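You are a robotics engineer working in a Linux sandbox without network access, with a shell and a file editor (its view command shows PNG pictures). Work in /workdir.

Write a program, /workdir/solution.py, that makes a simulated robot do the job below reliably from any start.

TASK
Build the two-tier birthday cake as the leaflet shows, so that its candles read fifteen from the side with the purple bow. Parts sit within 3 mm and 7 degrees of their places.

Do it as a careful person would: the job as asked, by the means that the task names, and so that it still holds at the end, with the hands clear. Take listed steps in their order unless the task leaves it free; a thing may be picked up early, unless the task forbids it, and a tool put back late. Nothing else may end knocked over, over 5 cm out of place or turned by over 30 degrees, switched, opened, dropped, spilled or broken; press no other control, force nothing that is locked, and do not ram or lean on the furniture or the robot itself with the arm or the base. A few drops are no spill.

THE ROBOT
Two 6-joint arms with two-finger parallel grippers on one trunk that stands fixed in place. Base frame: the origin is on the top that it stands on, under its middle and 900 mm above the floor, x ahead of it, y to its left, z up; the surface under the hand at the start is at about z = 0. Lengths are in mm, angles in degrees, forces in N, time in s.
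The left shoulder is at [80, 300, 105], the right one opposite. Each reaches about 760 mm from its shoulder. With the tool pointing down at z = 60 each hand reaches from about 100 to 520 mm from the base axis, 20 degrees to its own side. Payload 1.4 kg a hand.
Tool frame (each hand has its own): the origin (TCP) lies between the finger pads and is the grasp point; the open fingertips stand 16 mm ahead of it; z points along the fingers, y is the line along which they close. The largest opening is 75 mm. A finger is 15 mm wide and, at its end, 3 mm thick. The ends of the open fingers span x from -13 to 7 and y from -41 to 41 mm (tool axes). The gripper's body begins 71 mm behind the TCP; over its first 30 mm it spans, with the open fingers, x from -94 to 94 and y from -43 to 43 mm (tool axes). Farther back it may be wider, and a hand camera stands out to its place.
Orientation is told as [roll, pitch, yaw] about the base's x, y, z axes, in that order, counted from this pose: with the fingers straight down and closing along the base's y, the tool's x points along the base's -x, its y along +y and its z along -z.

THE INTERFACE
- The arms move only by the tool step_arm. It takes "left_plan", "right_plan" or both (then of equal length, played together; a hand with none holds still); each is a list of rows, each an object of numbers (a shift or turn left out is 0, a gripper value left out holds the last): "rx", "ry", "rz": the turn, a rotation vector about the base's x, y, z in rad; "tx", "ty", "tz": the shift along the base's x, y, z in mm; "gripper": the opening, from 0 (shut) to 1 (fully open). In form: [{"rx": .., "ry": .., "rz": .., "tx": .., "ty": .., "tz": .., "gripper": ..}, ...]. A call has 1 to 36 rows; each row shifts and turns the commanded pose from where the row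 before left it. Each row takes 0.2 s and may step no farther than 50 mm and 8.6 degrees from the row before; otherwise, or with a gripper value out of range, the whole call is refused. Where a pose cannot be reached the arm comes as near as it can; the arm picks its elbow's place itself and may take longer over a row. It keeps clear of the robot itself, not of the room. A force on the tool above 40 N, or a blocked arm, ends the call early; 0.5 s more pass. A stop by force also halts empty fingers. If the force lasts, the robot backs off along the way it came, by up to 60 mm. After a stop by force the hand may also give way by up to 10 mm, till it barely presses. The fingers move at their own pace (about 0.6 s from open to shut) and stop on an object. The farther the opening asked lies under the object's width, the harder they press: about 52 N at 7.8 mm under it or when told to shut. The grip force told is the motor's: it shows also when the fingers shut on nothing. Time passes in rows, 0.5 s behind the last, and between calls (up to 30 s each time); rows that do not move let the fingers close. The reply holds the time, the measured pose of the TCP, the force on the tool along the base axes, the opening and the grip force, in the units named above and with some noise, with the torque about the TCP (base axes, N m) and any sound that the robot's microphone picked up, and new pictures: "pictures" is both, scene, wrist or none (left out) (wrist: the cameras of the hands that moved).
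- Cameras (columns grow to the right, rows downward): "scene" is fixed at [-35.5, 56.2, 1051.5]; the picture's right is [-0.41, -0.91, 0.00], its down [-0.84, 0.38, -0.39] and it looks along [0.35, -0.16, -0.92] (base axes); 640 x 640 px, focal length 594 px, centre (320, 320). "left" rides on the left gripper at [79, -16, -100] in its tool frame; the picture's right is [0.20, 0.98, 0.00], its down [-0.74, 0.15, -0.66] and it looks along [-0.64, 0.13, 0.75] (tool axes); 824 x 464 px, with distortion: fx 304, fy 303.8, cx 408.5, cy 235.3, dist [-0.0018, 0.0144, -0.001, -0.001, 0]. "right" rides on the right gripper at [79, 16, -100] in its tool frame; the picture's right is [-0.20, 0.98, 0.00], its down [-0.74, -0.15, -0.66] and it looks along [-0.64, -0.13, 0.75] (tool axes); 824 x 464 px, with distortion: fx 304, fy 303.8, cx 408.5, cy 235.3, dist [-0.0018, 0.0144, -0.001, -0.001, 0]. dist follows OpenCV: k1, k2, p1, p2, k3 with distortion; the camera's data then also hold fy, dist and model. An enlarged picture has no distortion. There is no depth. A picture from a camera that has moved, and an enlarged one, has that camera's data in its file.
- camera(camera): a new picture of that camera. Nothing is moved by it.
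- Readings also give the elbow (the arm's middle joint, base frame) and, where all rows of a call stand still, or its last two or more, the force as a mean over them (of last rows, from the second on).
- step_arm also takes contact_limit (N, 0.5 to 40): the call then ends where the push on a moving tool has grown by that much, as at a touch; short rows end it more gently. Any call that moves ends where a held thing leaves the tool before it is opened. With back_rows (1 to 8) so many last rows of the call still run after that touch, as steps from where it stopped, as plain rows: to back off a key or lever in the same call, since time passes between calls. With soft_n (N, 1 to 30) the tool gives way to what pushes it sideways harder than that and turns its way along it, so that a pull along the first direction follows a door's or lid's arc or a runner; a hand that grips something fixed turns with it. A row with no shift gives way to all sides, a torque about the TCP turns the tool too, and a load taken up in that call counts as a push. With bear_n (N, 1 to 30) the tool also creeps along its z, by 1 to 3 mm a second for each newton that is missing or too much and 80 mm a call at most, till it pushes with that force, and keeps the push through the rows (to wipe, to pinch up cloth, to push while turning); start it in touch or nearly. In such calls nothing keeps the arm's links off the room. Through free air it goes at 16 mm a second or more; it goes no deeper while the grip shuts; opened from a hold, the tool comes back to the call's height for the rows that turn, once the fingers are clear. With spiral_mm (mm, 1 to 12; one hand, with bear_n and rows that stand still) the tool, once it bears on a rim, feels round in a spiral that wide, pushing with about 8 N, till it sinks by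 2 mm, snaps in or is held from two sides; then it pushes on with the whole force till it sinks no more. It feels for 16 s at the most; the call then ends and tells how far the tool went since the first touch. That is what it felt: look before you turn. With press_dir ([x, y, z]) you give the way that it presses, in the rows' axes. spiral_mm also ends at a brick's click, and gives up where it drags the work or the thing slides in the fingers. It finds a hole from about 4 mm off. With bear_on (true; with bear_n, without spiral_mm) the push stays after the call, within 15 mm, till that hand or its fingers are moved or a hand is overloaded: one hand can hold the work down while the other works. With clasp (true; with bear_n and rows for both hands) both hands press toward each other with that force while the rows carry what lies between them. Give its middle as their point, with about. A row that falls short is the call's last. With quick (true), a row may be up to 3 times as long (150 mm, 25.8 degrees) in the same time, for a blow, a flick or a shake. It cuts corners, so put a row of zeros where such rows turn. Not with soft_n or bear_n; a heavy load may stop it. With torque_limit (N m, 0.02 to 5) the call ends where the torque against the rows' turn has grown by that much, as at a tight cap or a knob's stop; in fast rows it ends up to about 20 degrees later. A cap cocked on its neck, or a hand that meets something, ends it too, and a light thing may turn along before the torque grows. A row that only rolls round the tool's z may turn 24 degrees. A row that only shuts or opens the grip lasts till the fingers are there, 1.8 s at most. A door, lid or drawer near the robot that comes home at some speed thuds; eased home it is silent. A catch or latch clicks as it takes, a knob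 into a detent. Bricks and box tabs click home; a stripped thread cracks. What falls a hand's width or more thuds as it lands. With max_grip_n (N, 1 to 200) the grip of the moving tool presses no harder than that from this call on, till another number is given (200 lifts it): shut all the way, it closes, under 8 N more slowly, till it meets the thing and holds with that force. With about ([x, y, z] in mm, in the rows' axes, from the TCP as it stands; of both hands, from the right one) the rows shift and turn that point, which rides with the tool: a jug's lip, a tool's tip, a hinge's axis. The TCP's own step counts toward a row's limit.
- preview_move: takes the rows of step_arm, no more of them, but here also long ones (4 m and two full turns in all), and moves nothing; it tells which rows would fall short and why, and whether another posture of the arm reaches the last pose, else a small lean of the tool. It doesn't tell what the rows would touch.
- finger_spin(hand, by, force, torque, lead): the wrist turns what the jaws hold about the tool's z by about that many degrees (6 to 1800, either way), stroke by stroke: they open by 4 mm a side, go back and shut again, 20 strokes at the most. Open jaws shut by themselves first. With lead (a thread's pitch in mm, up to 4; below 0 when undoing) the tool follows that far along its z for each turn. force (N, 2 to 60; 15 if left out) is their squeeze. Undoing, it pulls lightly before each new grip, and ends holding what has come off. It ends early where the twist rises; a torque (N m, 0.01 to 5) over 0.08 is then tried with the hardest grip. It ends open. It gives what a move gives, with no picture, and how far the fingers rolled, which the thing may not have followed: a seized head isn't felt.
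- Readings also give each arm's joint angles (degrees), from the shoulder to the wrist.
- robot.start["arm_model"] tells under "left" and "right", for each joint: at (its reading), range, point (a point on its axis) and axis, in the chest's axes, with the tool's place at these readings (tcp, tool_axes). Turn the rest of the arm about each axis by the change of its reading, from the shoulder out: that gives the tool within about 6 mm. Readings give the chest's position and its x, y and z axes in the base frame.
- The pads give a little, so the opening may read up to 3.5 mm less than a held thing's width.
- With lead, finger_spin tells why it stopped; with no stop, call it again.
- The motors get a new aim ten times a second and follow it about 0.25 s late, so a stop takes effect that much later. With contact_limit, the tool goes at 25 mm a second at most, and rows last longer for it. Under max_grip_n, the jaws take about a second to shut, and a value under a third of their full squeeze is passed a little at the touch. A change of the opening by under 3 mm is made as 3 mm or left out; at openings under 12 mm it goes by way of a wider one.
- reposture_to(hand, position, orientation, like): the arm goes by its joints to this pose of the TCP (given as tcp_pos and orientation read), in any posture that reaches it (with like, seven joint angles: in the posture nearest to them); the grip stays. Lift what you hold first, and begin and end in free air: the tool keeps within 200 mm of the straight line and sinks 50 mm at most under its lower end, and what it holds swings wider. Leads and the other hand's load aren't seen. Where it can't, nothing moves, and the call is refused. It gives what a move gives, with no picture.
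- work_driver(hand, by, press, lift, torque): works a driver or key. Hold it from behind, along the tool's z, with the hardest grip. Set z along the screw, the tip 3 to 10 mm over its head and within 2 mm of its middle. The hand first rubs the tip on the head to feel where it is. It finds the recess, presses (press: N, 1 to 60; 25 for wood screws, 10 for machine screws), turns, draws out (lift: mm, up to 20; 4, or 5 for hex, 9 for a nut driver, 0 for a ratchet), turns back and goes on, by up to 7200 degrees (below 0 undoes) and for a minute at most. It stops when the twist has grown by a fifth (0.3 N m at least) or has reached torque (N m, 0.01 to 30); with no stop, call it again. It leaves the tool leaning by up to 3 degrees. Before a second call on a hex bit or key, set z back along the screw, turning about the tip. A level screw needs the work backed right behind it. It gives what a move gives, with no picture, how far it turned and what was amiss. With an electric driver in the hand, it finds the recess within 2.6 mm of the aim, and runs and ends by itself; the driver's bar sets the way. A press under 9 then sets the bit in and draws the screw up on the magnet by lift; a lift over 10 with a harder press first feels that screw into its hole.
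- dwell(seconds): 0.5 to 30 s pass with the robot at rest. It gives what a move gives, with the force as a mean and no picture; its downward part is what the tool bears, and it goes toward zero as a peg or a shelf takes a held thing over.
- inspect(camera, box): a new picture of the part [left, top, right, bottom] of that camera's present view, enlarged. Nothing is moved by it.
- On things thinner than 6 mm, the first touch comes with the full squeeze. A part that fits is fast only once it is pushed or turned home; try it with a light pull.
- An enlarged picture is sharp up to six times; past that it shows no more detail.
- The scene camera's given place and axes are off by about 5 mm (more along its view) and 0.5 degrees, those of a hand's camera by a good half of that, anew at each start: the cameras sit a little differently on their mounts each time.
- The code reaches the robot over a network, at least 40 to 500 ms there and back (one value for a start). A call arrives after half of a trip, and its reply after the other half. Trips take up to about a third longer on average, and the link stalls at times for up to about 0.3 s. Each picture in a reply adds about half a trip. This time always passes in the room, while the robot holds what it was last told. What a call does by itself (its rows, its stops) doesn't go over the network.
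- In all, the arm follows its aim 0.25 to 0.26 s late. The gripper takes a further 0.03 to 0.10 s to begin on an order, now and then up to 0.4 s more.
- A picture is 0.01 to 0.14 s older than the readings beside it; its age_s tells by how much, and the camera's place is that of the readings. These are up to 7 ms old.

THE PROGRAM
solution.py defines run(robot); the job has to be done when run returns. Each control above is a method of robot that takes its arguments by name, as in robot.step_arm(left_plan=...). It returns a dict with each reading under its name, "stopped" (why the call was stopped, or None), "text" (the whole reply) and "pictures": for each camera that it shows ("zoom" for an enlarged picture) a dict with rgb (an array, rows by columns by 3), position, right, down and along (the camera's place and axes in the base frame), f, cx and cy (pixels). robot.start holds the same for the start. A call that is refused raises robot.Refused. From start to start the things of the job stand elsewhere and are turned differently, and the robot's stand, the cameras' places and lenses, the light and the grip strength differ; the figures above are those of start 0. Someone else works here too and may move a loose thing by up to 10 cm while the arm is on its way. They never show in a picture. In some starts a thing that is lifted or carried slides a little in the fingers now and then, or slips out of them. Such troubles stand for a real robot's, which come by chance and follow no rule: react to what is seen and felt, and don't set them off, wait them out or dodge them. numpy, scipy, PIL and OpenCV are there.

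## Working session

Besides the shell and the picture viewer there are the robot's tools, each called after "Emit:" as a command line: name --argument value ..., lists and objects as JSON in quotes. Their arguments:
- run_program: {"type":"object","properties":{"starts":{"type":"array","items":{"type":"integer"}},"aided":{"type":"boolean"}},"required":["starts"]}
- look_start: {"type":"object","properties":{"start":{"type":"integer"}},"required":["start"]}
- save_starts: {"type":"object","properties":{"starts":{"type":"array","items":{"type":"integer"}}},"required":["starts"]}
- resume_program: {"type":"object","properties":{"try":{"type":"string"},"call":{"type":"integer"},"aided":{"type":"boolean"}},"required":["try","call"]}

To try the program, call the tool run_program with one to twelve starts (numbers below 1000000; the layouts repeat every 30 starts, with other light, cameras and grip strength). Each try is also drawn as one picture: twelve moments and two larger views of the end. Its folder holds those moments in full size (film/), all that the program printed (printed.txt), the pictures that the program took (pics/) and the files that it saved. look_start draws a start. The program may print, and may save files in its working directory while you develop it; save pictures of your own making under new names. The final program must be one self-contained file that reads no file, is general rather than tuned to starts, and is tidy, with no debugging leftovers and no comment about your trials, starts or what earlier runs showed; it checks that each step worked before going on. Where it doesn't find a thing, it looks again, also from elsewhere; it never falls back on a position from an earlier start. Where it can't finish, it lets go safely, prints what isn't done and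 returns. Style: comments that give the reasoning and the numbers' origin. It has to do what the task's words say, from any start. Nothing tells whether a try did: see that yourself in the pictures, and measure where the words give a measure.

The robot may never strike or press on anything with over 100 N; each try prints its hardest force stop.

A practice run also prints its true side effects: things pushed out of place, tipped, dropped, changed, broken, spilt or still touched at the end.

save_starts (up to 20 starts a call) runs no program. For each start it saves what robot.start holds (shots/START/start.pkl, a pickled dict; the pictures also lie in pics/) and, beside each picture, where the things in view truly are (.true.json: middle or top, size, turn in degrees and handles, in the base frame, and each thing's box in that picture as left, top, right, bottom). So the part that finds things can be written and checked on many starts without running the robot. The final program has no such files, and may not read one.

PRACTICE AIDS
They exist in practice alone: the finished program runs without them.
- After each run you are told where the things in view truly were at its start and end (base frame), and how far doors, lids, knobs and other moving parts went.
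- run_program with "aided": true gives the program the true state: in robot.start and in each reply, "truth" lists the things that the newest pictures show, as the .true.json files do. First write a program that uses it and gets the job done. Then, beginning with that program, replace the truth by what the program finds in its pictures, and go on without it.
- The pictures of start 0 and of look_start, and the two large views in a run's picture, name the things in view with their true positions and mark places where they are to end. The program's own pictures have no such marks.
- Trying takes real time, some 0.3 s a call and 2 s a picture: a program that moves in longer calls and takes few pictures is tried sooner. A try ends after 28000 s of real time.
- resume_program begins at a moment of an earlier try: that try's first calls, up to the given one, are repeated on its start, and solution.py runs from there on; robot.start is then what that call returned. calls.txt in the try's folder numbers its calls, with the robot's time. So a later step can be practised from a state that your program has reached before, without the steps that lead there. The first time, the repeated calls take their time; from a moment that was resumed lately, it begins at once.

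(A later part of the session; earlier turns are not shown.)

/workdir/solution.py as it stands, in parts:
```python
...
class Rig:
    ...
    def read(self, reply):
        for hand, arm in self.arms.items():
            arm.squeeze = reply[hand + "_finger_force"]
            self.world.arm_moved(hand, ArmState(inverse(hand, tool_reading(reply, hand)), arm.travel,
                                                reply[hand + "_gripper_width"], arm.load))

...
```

```bash
cd /workdir; ls; ls runs | tail -20; cat exp/x59.py; cat exp/tail.py; cat build.py; cat exp/cap.py
```

```text
__pycache__
build
build.py
cal0.py
cal1.py
cm.py
dv.py
ed.py
exp
fitk.py
g0.py
jl.py
kin0.py
lg.py
log.txt
mont.py
pics
rect.py
rp.py
runs
shots
solution.py
src
src_bak_026
src_bak_027
src_bak_053
src_bak_054
src_bak_058
src_bak_1430
src_bak_1600
src_bak_2230
src_t
start0
surv.py
tmp
tr.py
058_start301
058_start302
058_start304
058_start308
058_start309
058_start310
058_start311
058_start312
058_start313
058_start314
058_start316
058_start323
059_start331
059_start353
059_start361
059_start383
059_start391
059_start413
059_start421
059_start443
T_CAP=560;WALL=time.time()+22*60
_fs=find_sheltered
def find_sheltered(world,views,shape,low,high):
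    for s in (PILLAR,ROSES['red rose']):
        m,T=_fs(world,views,s,low,high);print('tent',s.name,'%.2f'%m,(T@s.middle)[:3,3].round(),round(np.arctan2(T[1,2],T[0,2])/DEG),len(views))
        if s is shape: r=m,T
    return r
traced(None,'plan_pull',fplan)
def build(self):
    lay=int(os.getcwd().split('start')[-1])%30;shape=PILLAR if lay==23 else ROSES['red rose']
    for t in self.world.named(shape):
        c=(t.T@shape.middle)[:3,3]
        if t.score<0.85 and (abs(c[1])>100 and lay==23 or lay==1 and c[0]<640): print('drop',c.round());self.world.remove(t)
    others=[t for t in self.world.named(shape) if not is_sheltered(self.world,t)]
    self.loose=lambda s:[t for t in self.world.named(s) if t not in others]
    self.eyes.missing=lambda:[] if self.loose(shape) else [shape]
    self.eyes.seek_everywhere=lambda:(self.rig.stand_back(),self.eyes.seek_in_leaflet(0.1))
    places=[p for p in self.places if p.shape is shape][:1]
    for k in range(8):
        if time.time()>WALL: break
        if any(not t.hand and self.sits(places[0],t) for t in self.loose(shape)): print('PLACED');return False
        try: self.fill(places)
        except Setback as s:
            with contextlib.suppress(Setback): self.recover(s)
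    return False
Job.build=build


# ======================================================== development tail
import os, pickle, time, traceback, builtins, sys
NAMES={'pillar':'white cake pillar','red rose':'red rose pick','yellow rose':'yellow rose pick','crown':'gold crown topper','candle 1':'purple one candle','candle 5':'purple five candle','small cake':'small pink cake','large cake':'large pink cake'}
np.set_printoptions(linewidth=200,suppress=True,precision=2)
class Log:
    def __init__(s,robot): s.r=robot;s.start=robot.start;s.Refused=robot.Refused;s.L=[('start',{},s.slim(robot.start))];s.t=robot.start['time'];s.n0=0;s.truth=[]
    def slim(s,r): return dict(r,pictures={c:{k:v for k,v in p.items() if k!='rgb'} for c,p in r['pictures'].items()})
    def __getattr__(s,n):
        if n.startswith('__'): raise AttributeError(n)
        def f(**k):
            r=getattr(s.r,n)(**k);s.L.append((n,k,s.slim(r)));s.t=r.get('time',s.t)
            if r['pictures']: s.truth=r.get('truth',[]);s.npic=s.__dict__.get('npic',0)+1
            return r
        return f
LOG=None;T_CAP=3000
def print(*a):
    with open('log.txt','a') as f: builtins.print(f'[{len(LOG.L)-1+LOG.n0} t{LOG.t:.0f} c{time.process_time():.0f}]',*a,file=f)
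SHAPES={x.name:x for x in (BIG_CAKE,LEAFLET,*BOARDS.values(),*STATIONS,BOTTLE)}
CLASSES={c.__name__:c for c in (Job,Lookout,Place,Rig,Arm,World,Thing,View,ArmState,Plan,Solids,Lines)}
class Pk(pickle.Pickler):
    def persistent_id(s,o):
        if isinstance(o,Shape): return 'S'+o.name
        if isinstance(o,Log): return 'R'
        if isinstance(o,type) and CLASSES.get(o.__name__) is o: return 'C'+o.__name__
class Un(pickle.Unpickler):
    def persistent_load(s,p): return SHAPES[p[1:]] if p[0]=='S' else CLASSES[p[1:]] if p[0]=='C' else LOG
def dump(o,f):
    with open(f,'wb') as h: Pk(h).dump(o)
def checkpoint(job):
    n=len(LOG.L)-1+LOG.n0;v=job.rig.views;job.rig.views=v[-2:];dump(job,f'ck{n}.pkl');job.rig.views=v;print('checkpoint',n)
_measure=World.measure
SEEN=[]
def measure(self,view,thing,guess=None,need=0.5):
    l=_measure(self,view,thing,guess,need)
    if getattr(view,'verbose',False) and thing.shape.name in NAMES:
        T=self.where(thing,view.arms);c=(T@thing.shape.middle)[:3,3];tt=[t for t in getattr(view,'truth',[]) if t['name']==NAMES[thing.shape.name]];e=''
        if tt:
            t=min(tt,key=lambda t:np.linalg.norm(c-t['centre']));e=f"err {(c-t['centre']).round(1)} tilt {np.arccos(min(1,T[2,2]))/DEG:.0f}/{t['tilt']}"
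        if l is not None and (thing.shape is not BIG_CAKE or l.share<.65):
            print('  see',view.hand[0],thing.shape.name,thing.hand or '',f'{l.share:.2f} n{l.count}/{l.whole} s{l.surprise:.1f}',(l.twist*[1,1,1,57,57,57]).round(1),e)
            if thing.shape is not BIG_CAKE and (l.share<.75 or thing.shape is SMALL_CAKE and (thing.hand or c[2]>150)): save_crop(view,l)
    return l
def save_crop(view,l,size=200):
    lo=l.pixels.min(0);hi=l.pixels.max(0);c=(lo+hi)/2;w=(hi-lo).max()*.65+14;s=size/(2*w)
    M=np.array([[s,0,size/2-s*c[0]],[0,s,size/2-s*c[1]]]);im=cv2.warpAffine(view.rgb,M,(size,size),flags=cv2.INTER_CUBIC)
    for p,t in zip(l.pixels,l.trust):
        a=M@np.r_[p,1];cv2.circle(im,(int(a[0]*16),int(a[1]*16)),13,(0,255,0) if t>.6 else (255,0,255),-1,cv2.LINE_AA,4)
    os.makedirs('crops',exist_ok=True);cv2.imwrite(f'crops/{len(LOG.L)-1+LOG.n0:04d}_{len(os.listdir("crops")):03d}_{view.hand[0]}_{l.share*100:.0f}.jpg',im[...,::-1])
World.measure=measure
_look=Lookout.look
def look(self,hand,*things):
    p=self.rig.picture
    def picture(h):
        v=p(h);v.verbose=True;v.truth=LOG.truth;return v
    self.rig.picture=picture
    try: return _look(self,hand,*things)
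    finally: del self.rig.picture
Lookout.look=look
def traced(owner,name,fmt):
    f=getattr(owner,name) if owner else globals()[name]
    def g(*a,**k):
        t=time.process_time();r=f(*a,**k);print(name,fmt(r,*a),f'({time.process_time()-t:.0f}s)');return r
    setattr(owner,name,g) if owner else globals().__setitem__(name,g)
def leanof(T): return f"lean {np.arccos(np.clip(-T[2,2],-1,1))/DEG:.0f}"
def fplan(p,*a): return f"{p.thing.shape.name} {p.hand} cost {p.cost:.1f} w{p.width:.0f} z{p.grip[2,3]:.0f} {leanof(p.grip)} at {None if p.at is None else p.at[:3,3].round()}" if p.hand else 'none'
traced(None,'plan_pick',lambda p,*a:fplan(p)+(f" from {p.thing.T[:3,3].round()} tilt {np.arccos(p.thing.T[2,2])/DEG:.0f}" if p.hand else ''));traced(None,'plan_held',fplan)
traced(Lookout,'find_missing',lambda r,*a:[(t.shape.name,round(float(t.score),2),(t.T@t.shape.middle)[:3,3].round().astype(int).tolist(),round(np.arccos(np.clip(t.T[2,2],-1,1))/DEG)) for t in r])
traced(Arm,'shut',lambda r,arm,*a:(arm.state.width,arm.squeeze));traced(Arm,'shut_gently',lambda r,arm,*a:(arm.state.width,arm.squeeze))
traced(Arm,'poke',lambda r,arm,goal,tip,*a:((apply(arm.tool,tip[None])-apply(goal,tip[None]))[0].round(1),LOG.L[-1][2][arm.hand+'_force']))
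traced(Lookout,'gauge',lambda r,e,t,h,sp,*b:(''.join(sorted(c[0] for c in r)) or 'FAIL')+(' doubt %.2f'%e.world.tip_doubt(t,b[0]) if b else ''));traced(Lookout,'refind',lambda r,e,t,*a:round(float(rate(t,r)[0]),2));traced(Lookout,'seek',lambda r,e,t:t.shape.name);traced(Fitting,'change_side',lambda r,*a:r)
_let_go=Job.let_go
def let_go(self,thing):
    print('let go',(inv(self.seat(self.aim))@self.world.where(thing))[:3,3].round(1),LOG.L[-1][2][thing.hand+'_force']);_let_go(self,thing)
Job.let_go=let_go
_sits=Job.sits
def sits(self,place,thing):
    off=inv(self.seat(place)@thing.shape.middle)@self.world.where(thing)@thing.shape.middle;r=_sits(self,place,thing)
    if np.linalg.norm(off[:3,3])<20: print('sits',thing.shape.name,r,off[:3,3].round(1),'tilt %.1f'%(angle_between(off[:3,2],UP)/DEG),'' if thing.shape.round else 'yaw %.1f'%(to_twist(off)[5]/DEG))
    return r
Job.sits=sits
_may=Arm.first_barred
def may(self,path):
    r=_may(self,path)
    if r is not None: print('refused',self.hand,(r/DEG).round(),LOG.L[-1][2]['text'].split('(')[-1][:80])
    return r
Arm.first_barred=may
_fill=Job.fill
def fill(self,*a):
    if LOG.t>T_CAP: raise TimeoutError('time cap')
    checkpoint(self);return _fill(self,*a)
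Job.fill=fill
_Sb=Setback.__init__
def sb(self,*a):
    Exception.__init__(self,*a);print('SETBACK',*a)
Setback.__init__=sb
_run=run
def run(robot):
    global LOG
    LOG=Log(robot)
    try:
        if RESUME:
            LOG.n0=RESUME[1];job=Un(open(f'/workdir/runs/{RESUME[0]}/ck{RESUME[1]}.pkl','rb')).load();print('done',job.build());job.stand_clear()
        else: _run(LOG)
    except Exception: print(traceback.format_exc());builtins.print(traceback.format_exc()[-300:])
    finally:
        pickle.dump(LOG.L,open('log.pkl','wb'))
        t=open('log.txt').read();builtins.print(t.split('\n')[-2][:100],'| setbacks',t.count('SETBACK'))
import glob,sys,os
s='\n\n'.join(open(f).read() for f in sorted(glob.glob('/workdir/'+os.environ.get('SRC','src')+'/*.py')))
os.makedirs('/workdir/build',exist_ok=True)
if not os.path.exists('/workdir/build/sol.py') or open('/workdir/build/sol.py').read()!=s: open('/workdir/build/sol.py','w').write(s)
if sys.argv[0].endswith('build.py'):
    if 'final' in sys.argv: open('/workdir/solution.py','w').write(s)
    if 'dev' in sys.argv:
        a=[x for x in sys.argv[2:] if not x.endswith('.py')];r=(a[0],int(a[1])) if a else None
        x=''.join(open(f).read() for f in sys.argv[2:] if f.endswith('.py'))
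        open('/workdir/solution.py','w').write('import os\nos.environ["OPENBLAS_NUM_THREADS"]="1"\n'+s+f'\nRESUME={r!r}\n'+open('/workdir/exp/tail.py').read()+x)
T_CAP=4000;WALL=time.time()+88*60
_se=Lookout.seek_everywhere;NSE=[0]
def se(self):
    NSE[0]+=1
    if NSE[0]>4: raise TimeoutError('too many searches')
    print('seek everywhere');return _se(self)
Lookout.seek_everywhere=se
_fill2=Job.fill
def fill2(self,*a):
    if time.time()>WALL: checkpoint(self);raise TimeoutError('wall cap')
    return _fill2(self,*a)
Job.fill=fill2
```

```bash
cd /workdir; cat src/g_look.py
```

```text
# ---------------------------------------------------------------- looking

# Postures (degrees) that show the table from many sides and with all joints well turned, so that
# the arms' errors can be told apart. They and the ways between them keep the hand above the
# height of the cakes, and away from the far side, where tall things stand.
SURVEY = {
    "right": [(26, -2, 106, 78, -65, 22), (43, 8, 80, 74, -19, 98), (14, -31, 110, 75, -52, 100), (-5, -48, 120, 78, -48, 61),
              (34, -37, 99, 76, 26, -49), (-9, -42, 79, 72, 39, -110), (-48, -5, 77, 72, -3, -109), (-10, -16, 83, 79, 54, -56)],
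    "left": [(-33, -46, 122, 79, 73, -42), (-34, -39, 82, 80, 56, -96), (-10, -13, 92, 81, 31, -88), (-16, -14, 67, 60, 5, -106),
             (21, 14, 48, 77, 5, -111), (-38, 14, 65, 79, -14, 6), (-40, -6, 61, 78, -32, 71), (-21, -20, 53, 68, 20, 110),
             (-10, 8, 74, 80, -46, 94), (13, 1, 91, 75, -42, 100), (3, -26, 91, 79, -59, 55)]}
PARTS = [*CANDLES.values(), *2 * list(ROSES.values()), *4 * [PILLAR], CROWN]
UNSEEN = Solids.of(box((150, 760), (-700, 700), (0, 112)))      # where parts may stand that are not yet found
FITS, FITS_WELL = 0.55, 0.68      # shares of an outline found: true poses reach the first, wrong ones seldom the second
ASTRAY = 135         # how far from its last place a part is sought first: it may have been moved by 100 mm


def rate(thing, fits):
    """How well a thing fits in some views, at best as well as its worst colour; and the colours seen."""
    found = {colour: max(lines.found.get(colour, -1) for _, lines in fits) for colour in thing.shape.samples if fits}
    found = {colour: share for colour, share in found.items() if share >= 0}
    return (min(np.mean([lines.share for _, lines in fits]), *found.values()) if found else 0), set(found)


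class Lookout:
    """Takes the pictures that keep the world's model true."""

    def __init__(self, rig):
        self.rig, self.world = rig, rig.world
        self.cake, self.ghosts = None, []

    def look(self, hand, *things):
        """Takes a picture and learns from it. Gives the share of each thing's outline found; nan if out of sight."""
        view = self.rig.picture(hand)
        for landmark in [self.cake, *self.world.named(*BOARDS.values())]:
            if landmark not in things:
                self.world.measure(view, landmark, need=0.65)
        fits = [self.world.measure(view, thing, need=FITS) for thing in things]
        return [np.nan if lines is None else lines.share for lines in fits]

    def view_from(self, hand, points, seen_from=(), extra=(), without=(), **options):
        """Moves a hand's camera to where it sees the points; tells whether it got there."""
        if any(t.hand == hand for t in self.world.things):
            return False
        other = self.world.arm_solids(OTHER[hand], self.world.arms[OTHER[hand]])
        blockers = Solids.join(self.world.solids(without) + [other] + [s for s in extra if s is not UNSEEN])
        for q in viewpoint(self.rig.space(hand, extra), points, seen_from, blockers=blockers, **options)[:3]:
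            with contextlib.suppress(Setback):
                self.rig.go(hand, q, 10, extra, ask=False)
                return True
        return False

    def survey(self):
        """Finds the big things and the arms' errors, then the bow and the parts."""
        def visit(hand, q, width=2):
            arm = self.rig.arms[hand]
            # A posture that is not quite reached gives as good a view.
            with contextlib.suppress(Setback):
                arm.follow(arm.path_along([np.linspace(arm.state.q, q, 60)]), width)

        for hand in HANDS:
            # The fingers stay open on the way up: a part may be standing between them.
            visit(hand, HOME, None)
            self.rig.picture(hand)
            visit(hand, PARKS[hand][0])
        for attempt in range(2):
            for hand, postures in SURVEY.items():
                visit(hand, HOME)
                # A second round raises the shoulder, which gives other views and only more clearance.
                for q in np.array(postures) * DEG - np.array([0, 8, 0, 0, 0, 0]) * DEG * attempt:
                    visit(hand, q)
                    self.rig.picture(hand)
                visit(hand, HOME)
                visit(hand, PARKS[hand][0])
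            self.cake = find_landmarks(self.world, self.rig.views)
            if self.cake:
                break
        else:
            raise Setback("the large cake is not to be seen")
        find_bottle(self.world, self.rig.views)
        find_small_cake(self.world, self.rig.views, (100, -620, 0), (520, 200, 24))
        self.find_bow()
        self.cover((110, -620), (400, -100), 3)
        self.cover((150, -50), (690, 500), 3)
        self.find_missing(*TABLE)

    def cover(self, low, high, most, distance=(260, 400)):
        """Takes pictures of those places in a box that fewer than four views show, `most` at most."""
        points = grid(low, np.subtract(high, 1), 25, 24.0)
        points[np.linalg.norm(points[:, :2] - self.cake.T[:2, 3], axis=1) < 100, 2] += BIG_TOP - 10
        points = points[Solids.join(self.world.solids() + [ROOM]).gap(points, 0) > 8]
        near = np.linalg.norm(points[:, None] - points, axis=-1) < 130
        eyes, seen, lack = [], [], np.full(len(points), 4.0)

        def count(view):
            camera = self.world.camera(view)
            eyes.append(camera[:3, 3])
            seen.append(view.shows(view.pixels(apply(inv(camera), points))) & ~self.world.blockers(view).hide(eyes[-1], points))
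            np.maximum(lack - seen[-1], 0, out=lack)

        for view in self.rig.views:
            count(view)
        for _ in range(most):
            if (near @ lack ** 2).max(initial=0) < 30:
                return
            which = near[(near @ lack ** 2).argmax()] & (lack > 0)
            before = [eye for eye, shown in zip(eyes, seen) if shown[which].mean() > 0.5]
            for hand in HANDS[::1 if points[which, 1].mean() > -60 else -1]:
                self.rig.make_way(OTHER[hand], extra=[UNSEEN])
                if self.view_from(hand, points[which], before, [UNSEEN], distance=distance, rise=(35, 80)):
                    self.look(hand)
                    count(self.rig.views[-1])
                    which &= ~seen[-1]
                    break
            # What stays hidden must not use up all the pictures.
            lack[which] = np.maximum(lack[which] - 1, 0)

    def find_bow(self):
        """Turns the large cake's frame so that its x axis points at the bow."""
        for attempt in range(7):
            shares, seen = bow_shares(self.world, self.rig.views, self.cake)
            open_ = (shares > 0.05) | (seen < 0.6)
            if shares.max() > 0.4 or open_.sum() == 1:
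                side = shares.argmax() if shares.max() > 0.4 else open_.argmax()
                self.world.reset(self.cake, self.cake.T @ pose(R=rot(2, side * np.pi / 2)), (0.7, 0.7, 0.2, 0.1, 0.1, 0.4))
                return
            # Of the sides that may have it, the one nearest to the robot is the easiest to see.
            sides = [self.cake.T @ pose(R=rot(2, k * np.pi / 2)) for k in np.flatnonzero(open_ | ~open_.any())]
            side = sorted(sides, key=lambda T: T[0, 0])[attempt // 2 % len(sides)]
            hand = "left" if side[1, 0] > -0.5 else "right"
            if self.view_from(hand, apply(side, BOW * (1.03, 1.03, 1)), extra=[UNSEEN], facing=side[:3, 0], rise=(30, 65)):
                self.look(hand)
        raise Setback("the bow is not to be seen")

    def missing(self):
        return [shape for shape in dict.fromkeys(PARTS) for _ in range(PARTS.count(shape) - len(self.world.named(shape)))]

    def find_missing(self, low, high):
        """Looks in the present views for all parts that the model lacks, within a box."""
        known = list(self.world.things)
        if not self.world.named(SMALL_CAKE):
            find_small_cake(self.world, self.rig.views, (*low[:2], 0), (*high[:2], 24 if high[2] < 120 else 144))
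        likely = np.array([t.T[:3, :3] for t in self.world.named(BOARDS["right"], SMALL_CAKE)] or [np.eye(3)])
        if self.missing():
            for part in find_parts(self.world, self.rig.views, self.missing(), low, high, likely, self.ghosts):
                # A weak fit in the leaflet's shade is mostly a wrong one; there is a search of its own for that.
                if part.score < SURE and is_sheltered(self.world, part):
                    self.world.remove(part)
        return [thing for thing in self.world.things if thing not in known]

    def look_round(self, things, count, measure=True, **options):
        """Takes pictures of things from several sides, with both hands if they get there. Gives the shares."""
        points = np.vstack([apply(self.world.where(t), t.shape.skin[:max(40 // len(things), 8)]) for t in things])
        near, far = HANDS[::1 if points[:, 1].mean() > -60 else -1]
        eyes, shares = [], []
        for hand in (near, near, far, far, near, near):
            if len(eyes) < count:
                with contextlib.suppress(Setback):
                    self.rig.make_way(OTHER[hand])
                if self.view_from(hand, points, eyes, without=things, **options):
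                    shares.append(self.look(hand, *things * measure))
                    eyes.append(self.world.camera(self.rig.views[-1])[:3, 3])
        return shares

    def seek(self, thing):
        """Forgets where a part was, and looks for it: right there, then round there, then everywhere."""
        middle = (thing.T @ thing.shape.middle)[:3, 3]
        self.rig.stand_back()
        self.rig.views = []
        self.look_round([thing], 4, False, rise=(25, 65))
        found = [thing]
        for reach in (40, ASTRAY):
            low, high = np.maximum(middle - reach, TABLE[0]), np.minimum(middle + reach, TABLE[1])
            low[2], high[2] = TABLE[0][2], 280 if np.linalg.norm(middle[:2] - self.cake.T[:2, 3]) < 150 else TABLE[1][2]
            if reach == ASTRAY:
                self.cover(low, high, 6, (190, 320))
            for part in found:
                self.world.remove(part)
            found = self.find_missing(low, high)
            if not self.world.named(SMALL_CAKE) and thing.shape is SMALL_CAKE:
                # It is too big to vanish, and the arms have to go on keeping clear of it.
                found.append(self.world.add(SMALL_CAKE, thing.T, (3, 5)))
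                found[-1].score = 0
            for part in found:
                part.sought = True
            if any(part.shape is thing.shape and part.score > SURE for part in found):
                return
        if not any(part.shape is thing.shape for part in found):
            self.ghosts.append(middle)
            self.seek_everywhere()

    def seek_everywhere(self):
        """The edges of the leaflet itself earn up to 0.31, so less counts only once the open table has been searched."""
        self.rig.stand_back()
        self.rig.views = []
        if not self.seek_in_leaflet(0.33):
            self.cover(*TABLE, 22)
            if not self.find_missing(TABLE[0], (*TABLE[1][:2], 112)):
                self.seek_in_leaflet(0.2)

    def seek_in_leaflet(self, need):
        """What has rolled into the leaflet, from the trimmings' side, shows only from its open end. Tells whether any has."""
        shapes, views, count = [shape for shape in dict.fromkeys(self.missing()) if shape.round], [], len(self.world.things)
        for leaflet in self.world.named(LEAFLET) if shapes else ():
            mouth = max(apply(leaflet.T, [(0, -210, 0), (0, 210, 0)]), key=lambda point: point[1])
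            low, high = mouth + (-80, -70, 0), mouth + (80, 15, 0)
            for _ in range(6):
                if self.view_from("left", grid(low + 20, high - 10, 20, 12.0), [self.world.camera(view)[:3, 3] for view in views],
                                  [UNSEEN], distance=(170, 300), rise=(25, 55), facing=unit(mouth - leaflet.T[:3, 3])):
                    self.look("left")
                    views.append(self.rig.views[-1])
            for shape in shapes if views else ():
                merit, T = find_sheltered(self.world, views, shape, low, high)
                if merit > need:
                    part = self.world.add(shape, T, (1, 2))
                    part.score, part.sought = merit, True
        return len(self.world.things) > count

    def gauge(self, thing, hands, spread_, *bases, wide=True):
        """Measures how a held part sits in the fingers, with these hands' cameras.

        Gives the colours that were made out; none if the part was not. wide: it may have swung far.
        """
        world, views = self.world, []
        if not self.rig.arms[thing.hand].holds():
            raise Setback(f"the {thing.shape.name} has slipped out")
        for hand in hands:
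            self.look(hand, *bases)
            views.append(self.rig.views[-1])
        world.loosen(thing, spread_)
        # The whole small cake narrows about as much as its 12 mm dowel does between the fingers.
        ratios = np.unique(np.minimum(world.arms[thing.hand].width / 12 + np.linspace(-0.01, 0.05, 5), 1))
        options = []
        for thing.looks in [SMALL_CAKE.squeezed(thing.T[1, :3], r) for r in ratios] if thing.shape is SMALL_CAKE else [thing.shape]:
            options.append((thing.looks, [(view, lines) for view in views for lines in [world.fit(view, thing)] if lines]))
        thing.looks, fits = max(options, key=lambda option: sum(lines.share for _, lines in option[1]))
        if wide and rate(thing, fits)[0] < FITS_WELL:
            fits = self.refind(thing, views, fits)
        share, colours = rate(thing, fits)
        if share < FITS:
            return set()
        for view, lines in fits:
            world.measure(view, thing, lines.T, FITS)
        return colours

    def refind(self, thing, views, fits):
        """Tries other poses for a held part, and moves it to one that fits clearly better. Gives the fits.

        It may have slid, or swung about the line along which the fingers close; a rose's round
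        head may have rolled any way.
        """
        world, held, doubt = self.world, thing.T, self.world.P[thing.index].copy()
        poses = [pose(R=rot(1, swing * DEG)) @ held for swing in (0, 20, -20, 45, -45, 70, -70)]
        if thing.shape in ROSES.values():
            head = pose((0, *STATIONS[thing.shape][0][0]))
            poses += list(held @ head @ pose(R=frame(spread(60), (0.36, 0.48, 0.8))) @ inv(head))
        best, colours = (max(rate(thing, fits)[0], FITS), None, fits), set(thing.shape.samples)
        for T in poses:
            world.reset(thing, T, (3.5, 9))
            others = line_up(world, views, thing)[1]
            share, seen = rate(thing, others)
            # A pose that hides what would tell against it is no evidence.
            share -= 0.03 if T is poses[0] else 0.15 if seen >= colours else 1
            best = max(best, (share, thing.T, others), key=lambda option: option[0])
        if best[1] is None:
            thing.T, world.P[thing.index], world.P[:, thing.index] = held, doubt, doubt.T
        else:
            world.reset(thing, best[1], (2, 5))
        return best[2]
```

```bash
cd /workdir; cat src/h_job.py
```

```text
# ---------------------------------------------------------------- the job

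TRIES = 12           # for each place


class Place:
    """Where a part belongs: at a pose in the frame of one of the cakes, in a step of the leaflet."""

    def __init__(self, step, shape, base, *position):
        self.step, self.shape, self.base, self.local = step, shape, base, pose(position)
        self.thing = None


class Job:
    def __init__(self, robot):
        self.rig = Rig(robot)
        self.world, self.arms, self.eyes = self.rig.world, self.rig.arms, Lookout(self.rig)
        self.aim = None          # the place that the part in hand is meant for
        self.places = [
            *(Place(2, PILLAR, BIG_CAKE, x, y, BIG_TOP - 32) for x, y in PILLAR_HOLES),
            *(Place(3, ROSES[name], BIG_CAKE, x, y, BIG_TOP - 24) for name, holes in ROSE_HOLES.items() for x, y in holes),
            Place(4, SMALL_CAKE, BIG_CAKE, 0, 0, BIG_TOP + 62 - SMALL_PEG),
            Place(5, CROWN, SMALL_CAKE, 0, 0, SMALL_TOP),
            *(Place(6, CANDLES[name], SMALL_CAKE, x, y, SMALL_TOP - CANDLE_PEG) for name, (x, y) in SLOTS.items())]

    def base(self, place):
        return self.world.named(place.base)[0]

    def seat(self, place):
        return self.base(place).T @ place.local

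    def sits(self, place, thing):
        """Whether a part is measured to be in a place.

        Height and turn are held to the task's limits. A part that is down at its seat's height is in
        its hole, which has under 2 mm of play, so sideways there is room for the measuring's error.
        """
        off = inv(self.seat(place) @ thing.shape.middle) @ self.world.where(thing) @ thing.shape.middle
        turn = angle_between(off[:3, 2], UP) if thing.shape.round else np.linalg.norm(to_twist(off)[3:])
        return np.linalg.norm(off[:2, 3]) < 5.5 and abs(off[2, 3]) < 3 and turn < 7 * DEG

    def loose(self, shape):
        return [t for t in self.world.named(shape) if t not in [place.thing for place in self.places]]

    # -- gripping

    def take(self, plan):
        """Grips a part where it lies, or from the other hand."""
        thing, hand, giver, arm = plan.thing, plan.hand, plan.thing.hand, self.arms[plan.hand]

        def tool(back):
            return self.world.where(thing) @ plan.grip @ pose((0, 0, -back))

        self.rig.go(hand, self.world.readings_for(hand, tool(BACK)), plan.width + SPARE, ask=giver is None)
        outside = arm.tool
        try:
            for back in (BACK / 2, 0):
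                self.confirm(plan, first=back > 0)
                arm.slide(tool(back), plan.width + SPARE)
                arm.settle(tool(back), np.zeros(3), np.diag([1, 1, 0.7, 25, 25, 25]), 2.5 if back else 1.5, 3)
            arm.shut_gently() if thing.shape is SMALL_CAKE else arm.shut()
            if not (arm.holds() and plan.width - 7 < arm.state.width < plan.width + 6):
                self.world.shunned[hand].append(arm.state.q)
                raise Astray(thing, f"the fingers missed the {thing.shape.name}")
        except Setback:
            arm.open_to(plan.width + SPARE)
            arm.slide(outside, anyhow=True)
            raise
        sheltered = is_sheltered(self.world, thing)
        self.world.hand_to(thing, hand)
        self.withdraw(giver, thing.shape) if giver else self.lift(thing)
        if sheltered:
            # Out into the light, where its pose in the fingers can be measured.
            self.rig.make_way(hand, load=arm.load)
        self.gauge(thing)

    def lift(self, thing):
        """Lifts a part just gripped. If that is stopped, the part is put back, to be gripped anew."""
        arm, stood = self.arms[thing.hand], self.world.where(thing)
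        height = lift_height(thing.shape, stood)
        goals = shifted(arm.tool, max(height, 18) * UP)[None]
        if height < 18:
            # A lying part may also leave the way the fingers came: there may be no room above, or no reach.
            goals = np.array([goals[0], shifted(arm.tool @ pose((0, 0, -BACK)), height * UP)])
        try:
            arm.slide(goals[self.rig.space(thing.hand).gap(arm.readings_for(goals), arm.state.width, 4).clip(max=4).argmax()])
        except Setback:
            if arm.holds():
                with contextlib.suppress(Setback):
                    arm.slide(stood @ inv(thing.T), step=5, anyhow=True)
                self.let_go(thing)
                self.world.reset(thing, stood, (2, 4))
            raise

    def confirm(self, plan, first):
        """Checks from close by that a part is as the plan has it, and that the grip still has room."""
        thing = plan.thing
        if thing.hand:
            self.eyes.gauge(thing, [plan.hand, thing.hand][:1 + first], (0.7, 2) if first else (0.2, 0.5))
            return
        before = thing.T
        need = FITS / 2 if is_sheltered(self.world, thing) else FITS_WELL if first and not thing.sought else FITS
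        if self.eyes.look(plan.hand, thing)[0] < need:
            raise Astray(thing, f"the {thing.shape.name} is not as it was")
        space, tools = Space(self.world, plan.hand, [thing], []), np.array([before, thing.T]) @ plan.grip
        was, now = space.gap(space.joints(tools), plan.width + SPARE)
        if now < min(was, 0) - 3:
            raise Setback(f"the {thing.shape.name} calls for another grip")

    def gauge(self, thing):
        """Makes sure of a part's pose in the hand; where the hand's own camera cannot, the other helps."""
        hand, eyes, colours = thing.hand, [], set(thing.shape.samples)
        if self.eyes.gauge(thing, [hand], (1.5, 4)) >= colours:
            return
        for _ in range(3):
            eyes.append(self.world.camera(self.rig.views[-1 - bool(eyes)])[:3, 3])
            seen = self.eyes.view_from(OTHER[hand], apply(self.world.where(thing), thing.shape.skin), eyes, without=[thing], rise=(5, 60))
            found = self.eyes.gauge(thing, [OTHER[hand]] * seen + [hand], (1.5, 4))
            # Where the other hand does not get to, what could be checked has to do for now.
            if found >= colours or found and not seen:
                return
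        if found:
            return
        self.lay_down(thing)
        raise Astray(thing, f"the {thing.shape.name} could not be made out in the hand")

    def withdraw(self, hand, shape):
        """Eases the arm, so that it does not spring, opens the fingers and backs them out."""
        arm = self.arms[hand]
        wide = arm.state.width + LET_GO + 2
        with contextlib.suppress(Setback):
            arm.shift_joints(np.zeros(6))
            if shape is SMALL_CAKE:
                # While it springs back, the fingers loosely round its dowel keep it from walking off.
                arm.send(np.zeros((10, 6)), 13.2, max_grip_n=200)
        with contextlib.suppress(Setback):
            arm.open_to(wide)
        with contextlib.suppress(Setback):
            arm.slide(arm.tool @ pose((0, 0, -BACK)), anyhow=True)

    def let_go(self, thing):
        hand = thing.hand
        self.world.hand_to(thing, None)
        self.withdraw(hand, thing.shape)

    def set_down(self, thing, T):
        hand, arm = thing.hand, self.arms[thing.hand]
        self.rig.go(hand, self.world.readings_for(hand, shifted(T, 26 * UP) @ inv(thing.T), arm.load))
        self.eyes.gauge(thing, [hand], (1, 2))
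        for height in (12, -2):
            arm.slide(shifted(T, height * UP) @ inv(thing.T), step=5)
            arm.settle(shifted(T, height * UP) @ inv(thing.T), thing.T[:3, 3], np.diag([1, 1, 0.1, 40, 40, 40]), 2.5, 3 * (height > 0))
        self.let_go(thing)
        self.world.reset(thing, T, (3, 3, 1, 1, 1, 4))
        self.eyes.look(hand, thing)

    def lay_down(self, thing):
        """Frees the hand: the small cake goes back where it stood, any other part onto the bare table."""
        T = thing.stood if thing.shape is SMALL_CAKE else resting_place(self.world, thing)
        if T is None:
            raise Setback(f"no room to lay the {thing.shape.name} down")
        self.set_down(thing, T)

    # -- placing

    def put(self, plan, place):
        """Fits a held part into its seat, lets it go, and checks that it sits."""
        thing, hand, base = plan.thing, plan.hand, self.base(place)
        Fitting(self.eyes, plan, base, place.local).run()
        self.let_go(thing)
        # Let go, the part drops home and rights itself; the small cake may also stay up on the pillars.
        T = self.seat(place) @ pose(R=rot(2, to_twist(inv(self.seat(place)) @ thing.T)[5] * thing.shape.round))
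        if thing.shape is SMALL_CAKE:
            self.world.reset(thing, shifted(T, 3 * UP), (1.5, 1.5, 4, 3, 3, 2))
        else:
            self.world.reset(thing, T, (1, 1, 3, 2, 2, 2))
        shares = [self.eyes.look(camera, base, thing)[1] for camera in (OTHER[hand], hand)]
        if not (np.min(shares) >= FITS and self.sits(place, thing)):
            # One view tells little of depth, and taking a part out again has its own risks.
            self.world.loosen(thing, (2, 3))
            shares += [share for share, in self.eyes.look_round([thing], 3, rise=(15, 50))]
        if np.greater_equal(shares, FITS).sum() <= np.less(shares, FITS).sum():
            raise Astray(thing, f"the {thing.shape.name} is not seen in its place")
        if not self.sits(place, thing):
            raise Setback(f"the {thing.shape.name} does not sit right")

    def carry(self, thing, place):
        """Gets a held part into its place, from hand to hand if need be."""
        for _ in range(5):
            plan = plan_held(self.world, thing, self.seat(place))
            if plan.cost == np.inf:
                break
            if plan.at is None:
                return self.put(plan, place)
            self.rig.go(thing.hand, self.world.readings_for(thing.hand, plan.at @ inv(thing.T)))
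            self.take(plan)
        self.lay_down(thing)
        raise Astray(thing, f"the {thing.shape.name} could not be got to its place with that grip")

    def hardest_first(self, places):
        """A place that its neighbours would make hard to reach is filled before them."""
        def cost(place):
            others = [p.shape.solids.at(self.seat(p)) for p in places if p is not place]
            return min(place_costs(self.world, hand, place.shape, Grips.of(place.shape), self.seat(place), others).min()
                       for hand in HANDS)

        return sorted(places, key=cost, reverse=True) if len(places) > 1 else places

    def fetch(self, places):
        """Picks up a part for one of these places."""
        known = [place for place in self.hardest_first(places) if self.loose(place.shape)]
        if not known:
            return self.eyes.seek_everywhere()
        options = []
        for bold, place in itertools.product((False, True), known):
            options.append((plan_pick(self.world, self.loose(place.shape), self.seat(place), bold), place))
            if options[-1][0].cost < 5 * HANDOVER_COST:
                break
        if min(plan.cost for plan, _ in options) == np.inf:
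            options = [(plan_pull(self.world, self.loose(place.shape)), place) for place in known]
        plan, place = min(options, key=lambda option: option[0].cost)
        if plan.cost == np.inf:
            self.world.shunned = {hand: [] for hand in HANDS}
            raise Astray(self.loose(place.shape)[0], f"no grip suits the {place.shape.name}")
        if plan.thing.score < SURE and not plan.thing.sought:
            return self.eyes.seek(plan.thing)
        self.aim, plan.thing.stood = place, plan.thing.T
        self.take(plan)
        if plan.at is not None:
            self.set_down(plan.thing, plan.at)

    def fill(self, places):
        """One attempt to fill one of these places, from whatever state the last one left."""
        held = [t for t in self.world.things if t.hand]
        if not held:
            self.fetch(places)
        for thing in [t for t in self.world.things if t.hand]:
            self.carry(thing, self.aim)

    def recover(self, setback):
        """Makes the model true again after a setback."""
        lost = [setback.thing] if isinstance(setback, Astray) and not setback.thing.hand else []
        for thing in [t for t in self.world.things if t.hand]:
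            self.arms[thing.hand].send(np.zeros((3, 6)))
            if not self.arms[thing.hand].holds():
                self.world.hand_to(thing, None)
                lost.append(thing)
        # Whatever went wrong may have pushed the cake along the table.
        for cake in self.world.named(BIG_CAKE, SMALL_CAKE):
            self.world.loosen(cake, (2.5, 2.5, 0.2, 0.1, 0.1, 1))
        if any(t.hand for t in self.world.things):
            # An empty hand that has come across for a hand-over must not get shut in behind the other.
            self.rig.stand_back()
        for thing in lost:
            self.eyes.seek(thing)

    def open_places(self):
        """The places still to be filled in the first unfinished step of the leaflet."""
        for step in sorted({place.step for place in self.places}):
            places = [place for place in self.places if place.step == step]
            for place in places:
                if place.thing not in self.world.things:
                    place.thing = next((t for t in self.loose(place.shape) if not t.hand and self.sits(place, t)), None)
                    if place.thing:
                        self.world.shunned = {hand: [] for hand in HANDS}
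            if not all(place.thing for place in places):
                return [place for place in places if not place.thing]
        return []

    def review(self):
        """Looks at the finished cake from several sides. A part that no view finds in its place is sought anew."""
        places = [place for place in self.places if place.shape is not PILLAR]
        for place in places:
            self.world.loosen(place.thing, (1, 2))
        shares = self.eyes.look_round([place.thing for place in places], 4, distance=(230, 330), rise=(10, 45))
        for place, seen in zip(places, np.transpose(shares)):
            if (seen < FITS).sum() > 1 and not (seen >= FITS).any() or not self.sits(place, place.thing):
                raise Astray(place.thing, f"the {place.shape.name} has not stayed in its place")

    def build(self):
        """Works through the leaflet; tells whether all is done."""
        tries = collections.Counter()
        while True:
            places = self.open_places()
            state = sum(place.thing is not None for place in self.places)
            tries[state] += 1
            if tries[state] > TRIES:
                return False
            try:
                if not places:
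                    self.review()
                    return True
                self.fill(places)
            except Setback as setback:
                print(setback)
                with contextlib.suppress(Setback):
                    self.recover(setback)

    def stand_clear(self):
        for thing in [t for t in self.world.things if t.hand] * 3:
            with contextlib.suppress(Setback):
                if thing.hand:
                    self.lay_down(thing)
        self.rig.stand_back()


def run(robot):
    job = Job(robot)
    try:
        job.eyes.survey()
    except Setback as setback:
        print(f"Nothing is built: {setback}.")
        return
    done = job.build()
    job.stand_clear()
    missing = [place.shape.name for place in job.places if place.thing not in job.world.things]
    print("The cake is built." if done else f"Not done: {', '.join(missing) or 'the last check'}.")
```

```bash
cd /workdir; sed -i '1a def checkpoint(job): pass' exp/x59.py; python3 build.py dev exp/x59.py; python3 -c "import ast;ast.parse(open('solution.py').read())"; tail -5 runs/059_start331/log.txt; ls -la --time-style=full-iso runs/059_start331 | head
```

```text
  File "solution.py", line 2841, in dump
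    with open(f,'wb') as h: Pk(h).dump(o)
                            ~~~~~~~~~~^^^
AttributeError: Can't get local object 'build.<locals>.<lambda>'

total 4312
drwxr-xr-x   4 agent agent    4096 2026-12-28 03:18:49.060843698 +0000 .
drwxr-xr-x 280 agent agent   12288 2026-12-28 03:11:29.536863437 +0000 ..
-rw-r--r--   1 agent agent    1370 1970-01-01 00:00:00.000000000 +0000 calls.txt
-rw-r--r--   1 agent agent 2531270 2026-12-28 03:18:29.964844556 +0000 ck70.pkl
drwxr-xr-x   2 agent agent    4096 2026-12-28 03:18:48.500843723 +0000 film
-rw-r--r--   1 agent agent 1314607 1970-01-01 00:00:00.000000000 +0000 film.png
-rw-r--r--   1 agent agent  371365 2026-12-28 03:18:29.985019666 +0000 log.pkl
-rw-r--r--   1 agent agent    1270 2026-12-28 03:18:29.980844555 +0000 log.txt
drwxr-xr-x   2 agent agent    4096 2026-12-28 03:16:43.082014649 +0000 pics
```

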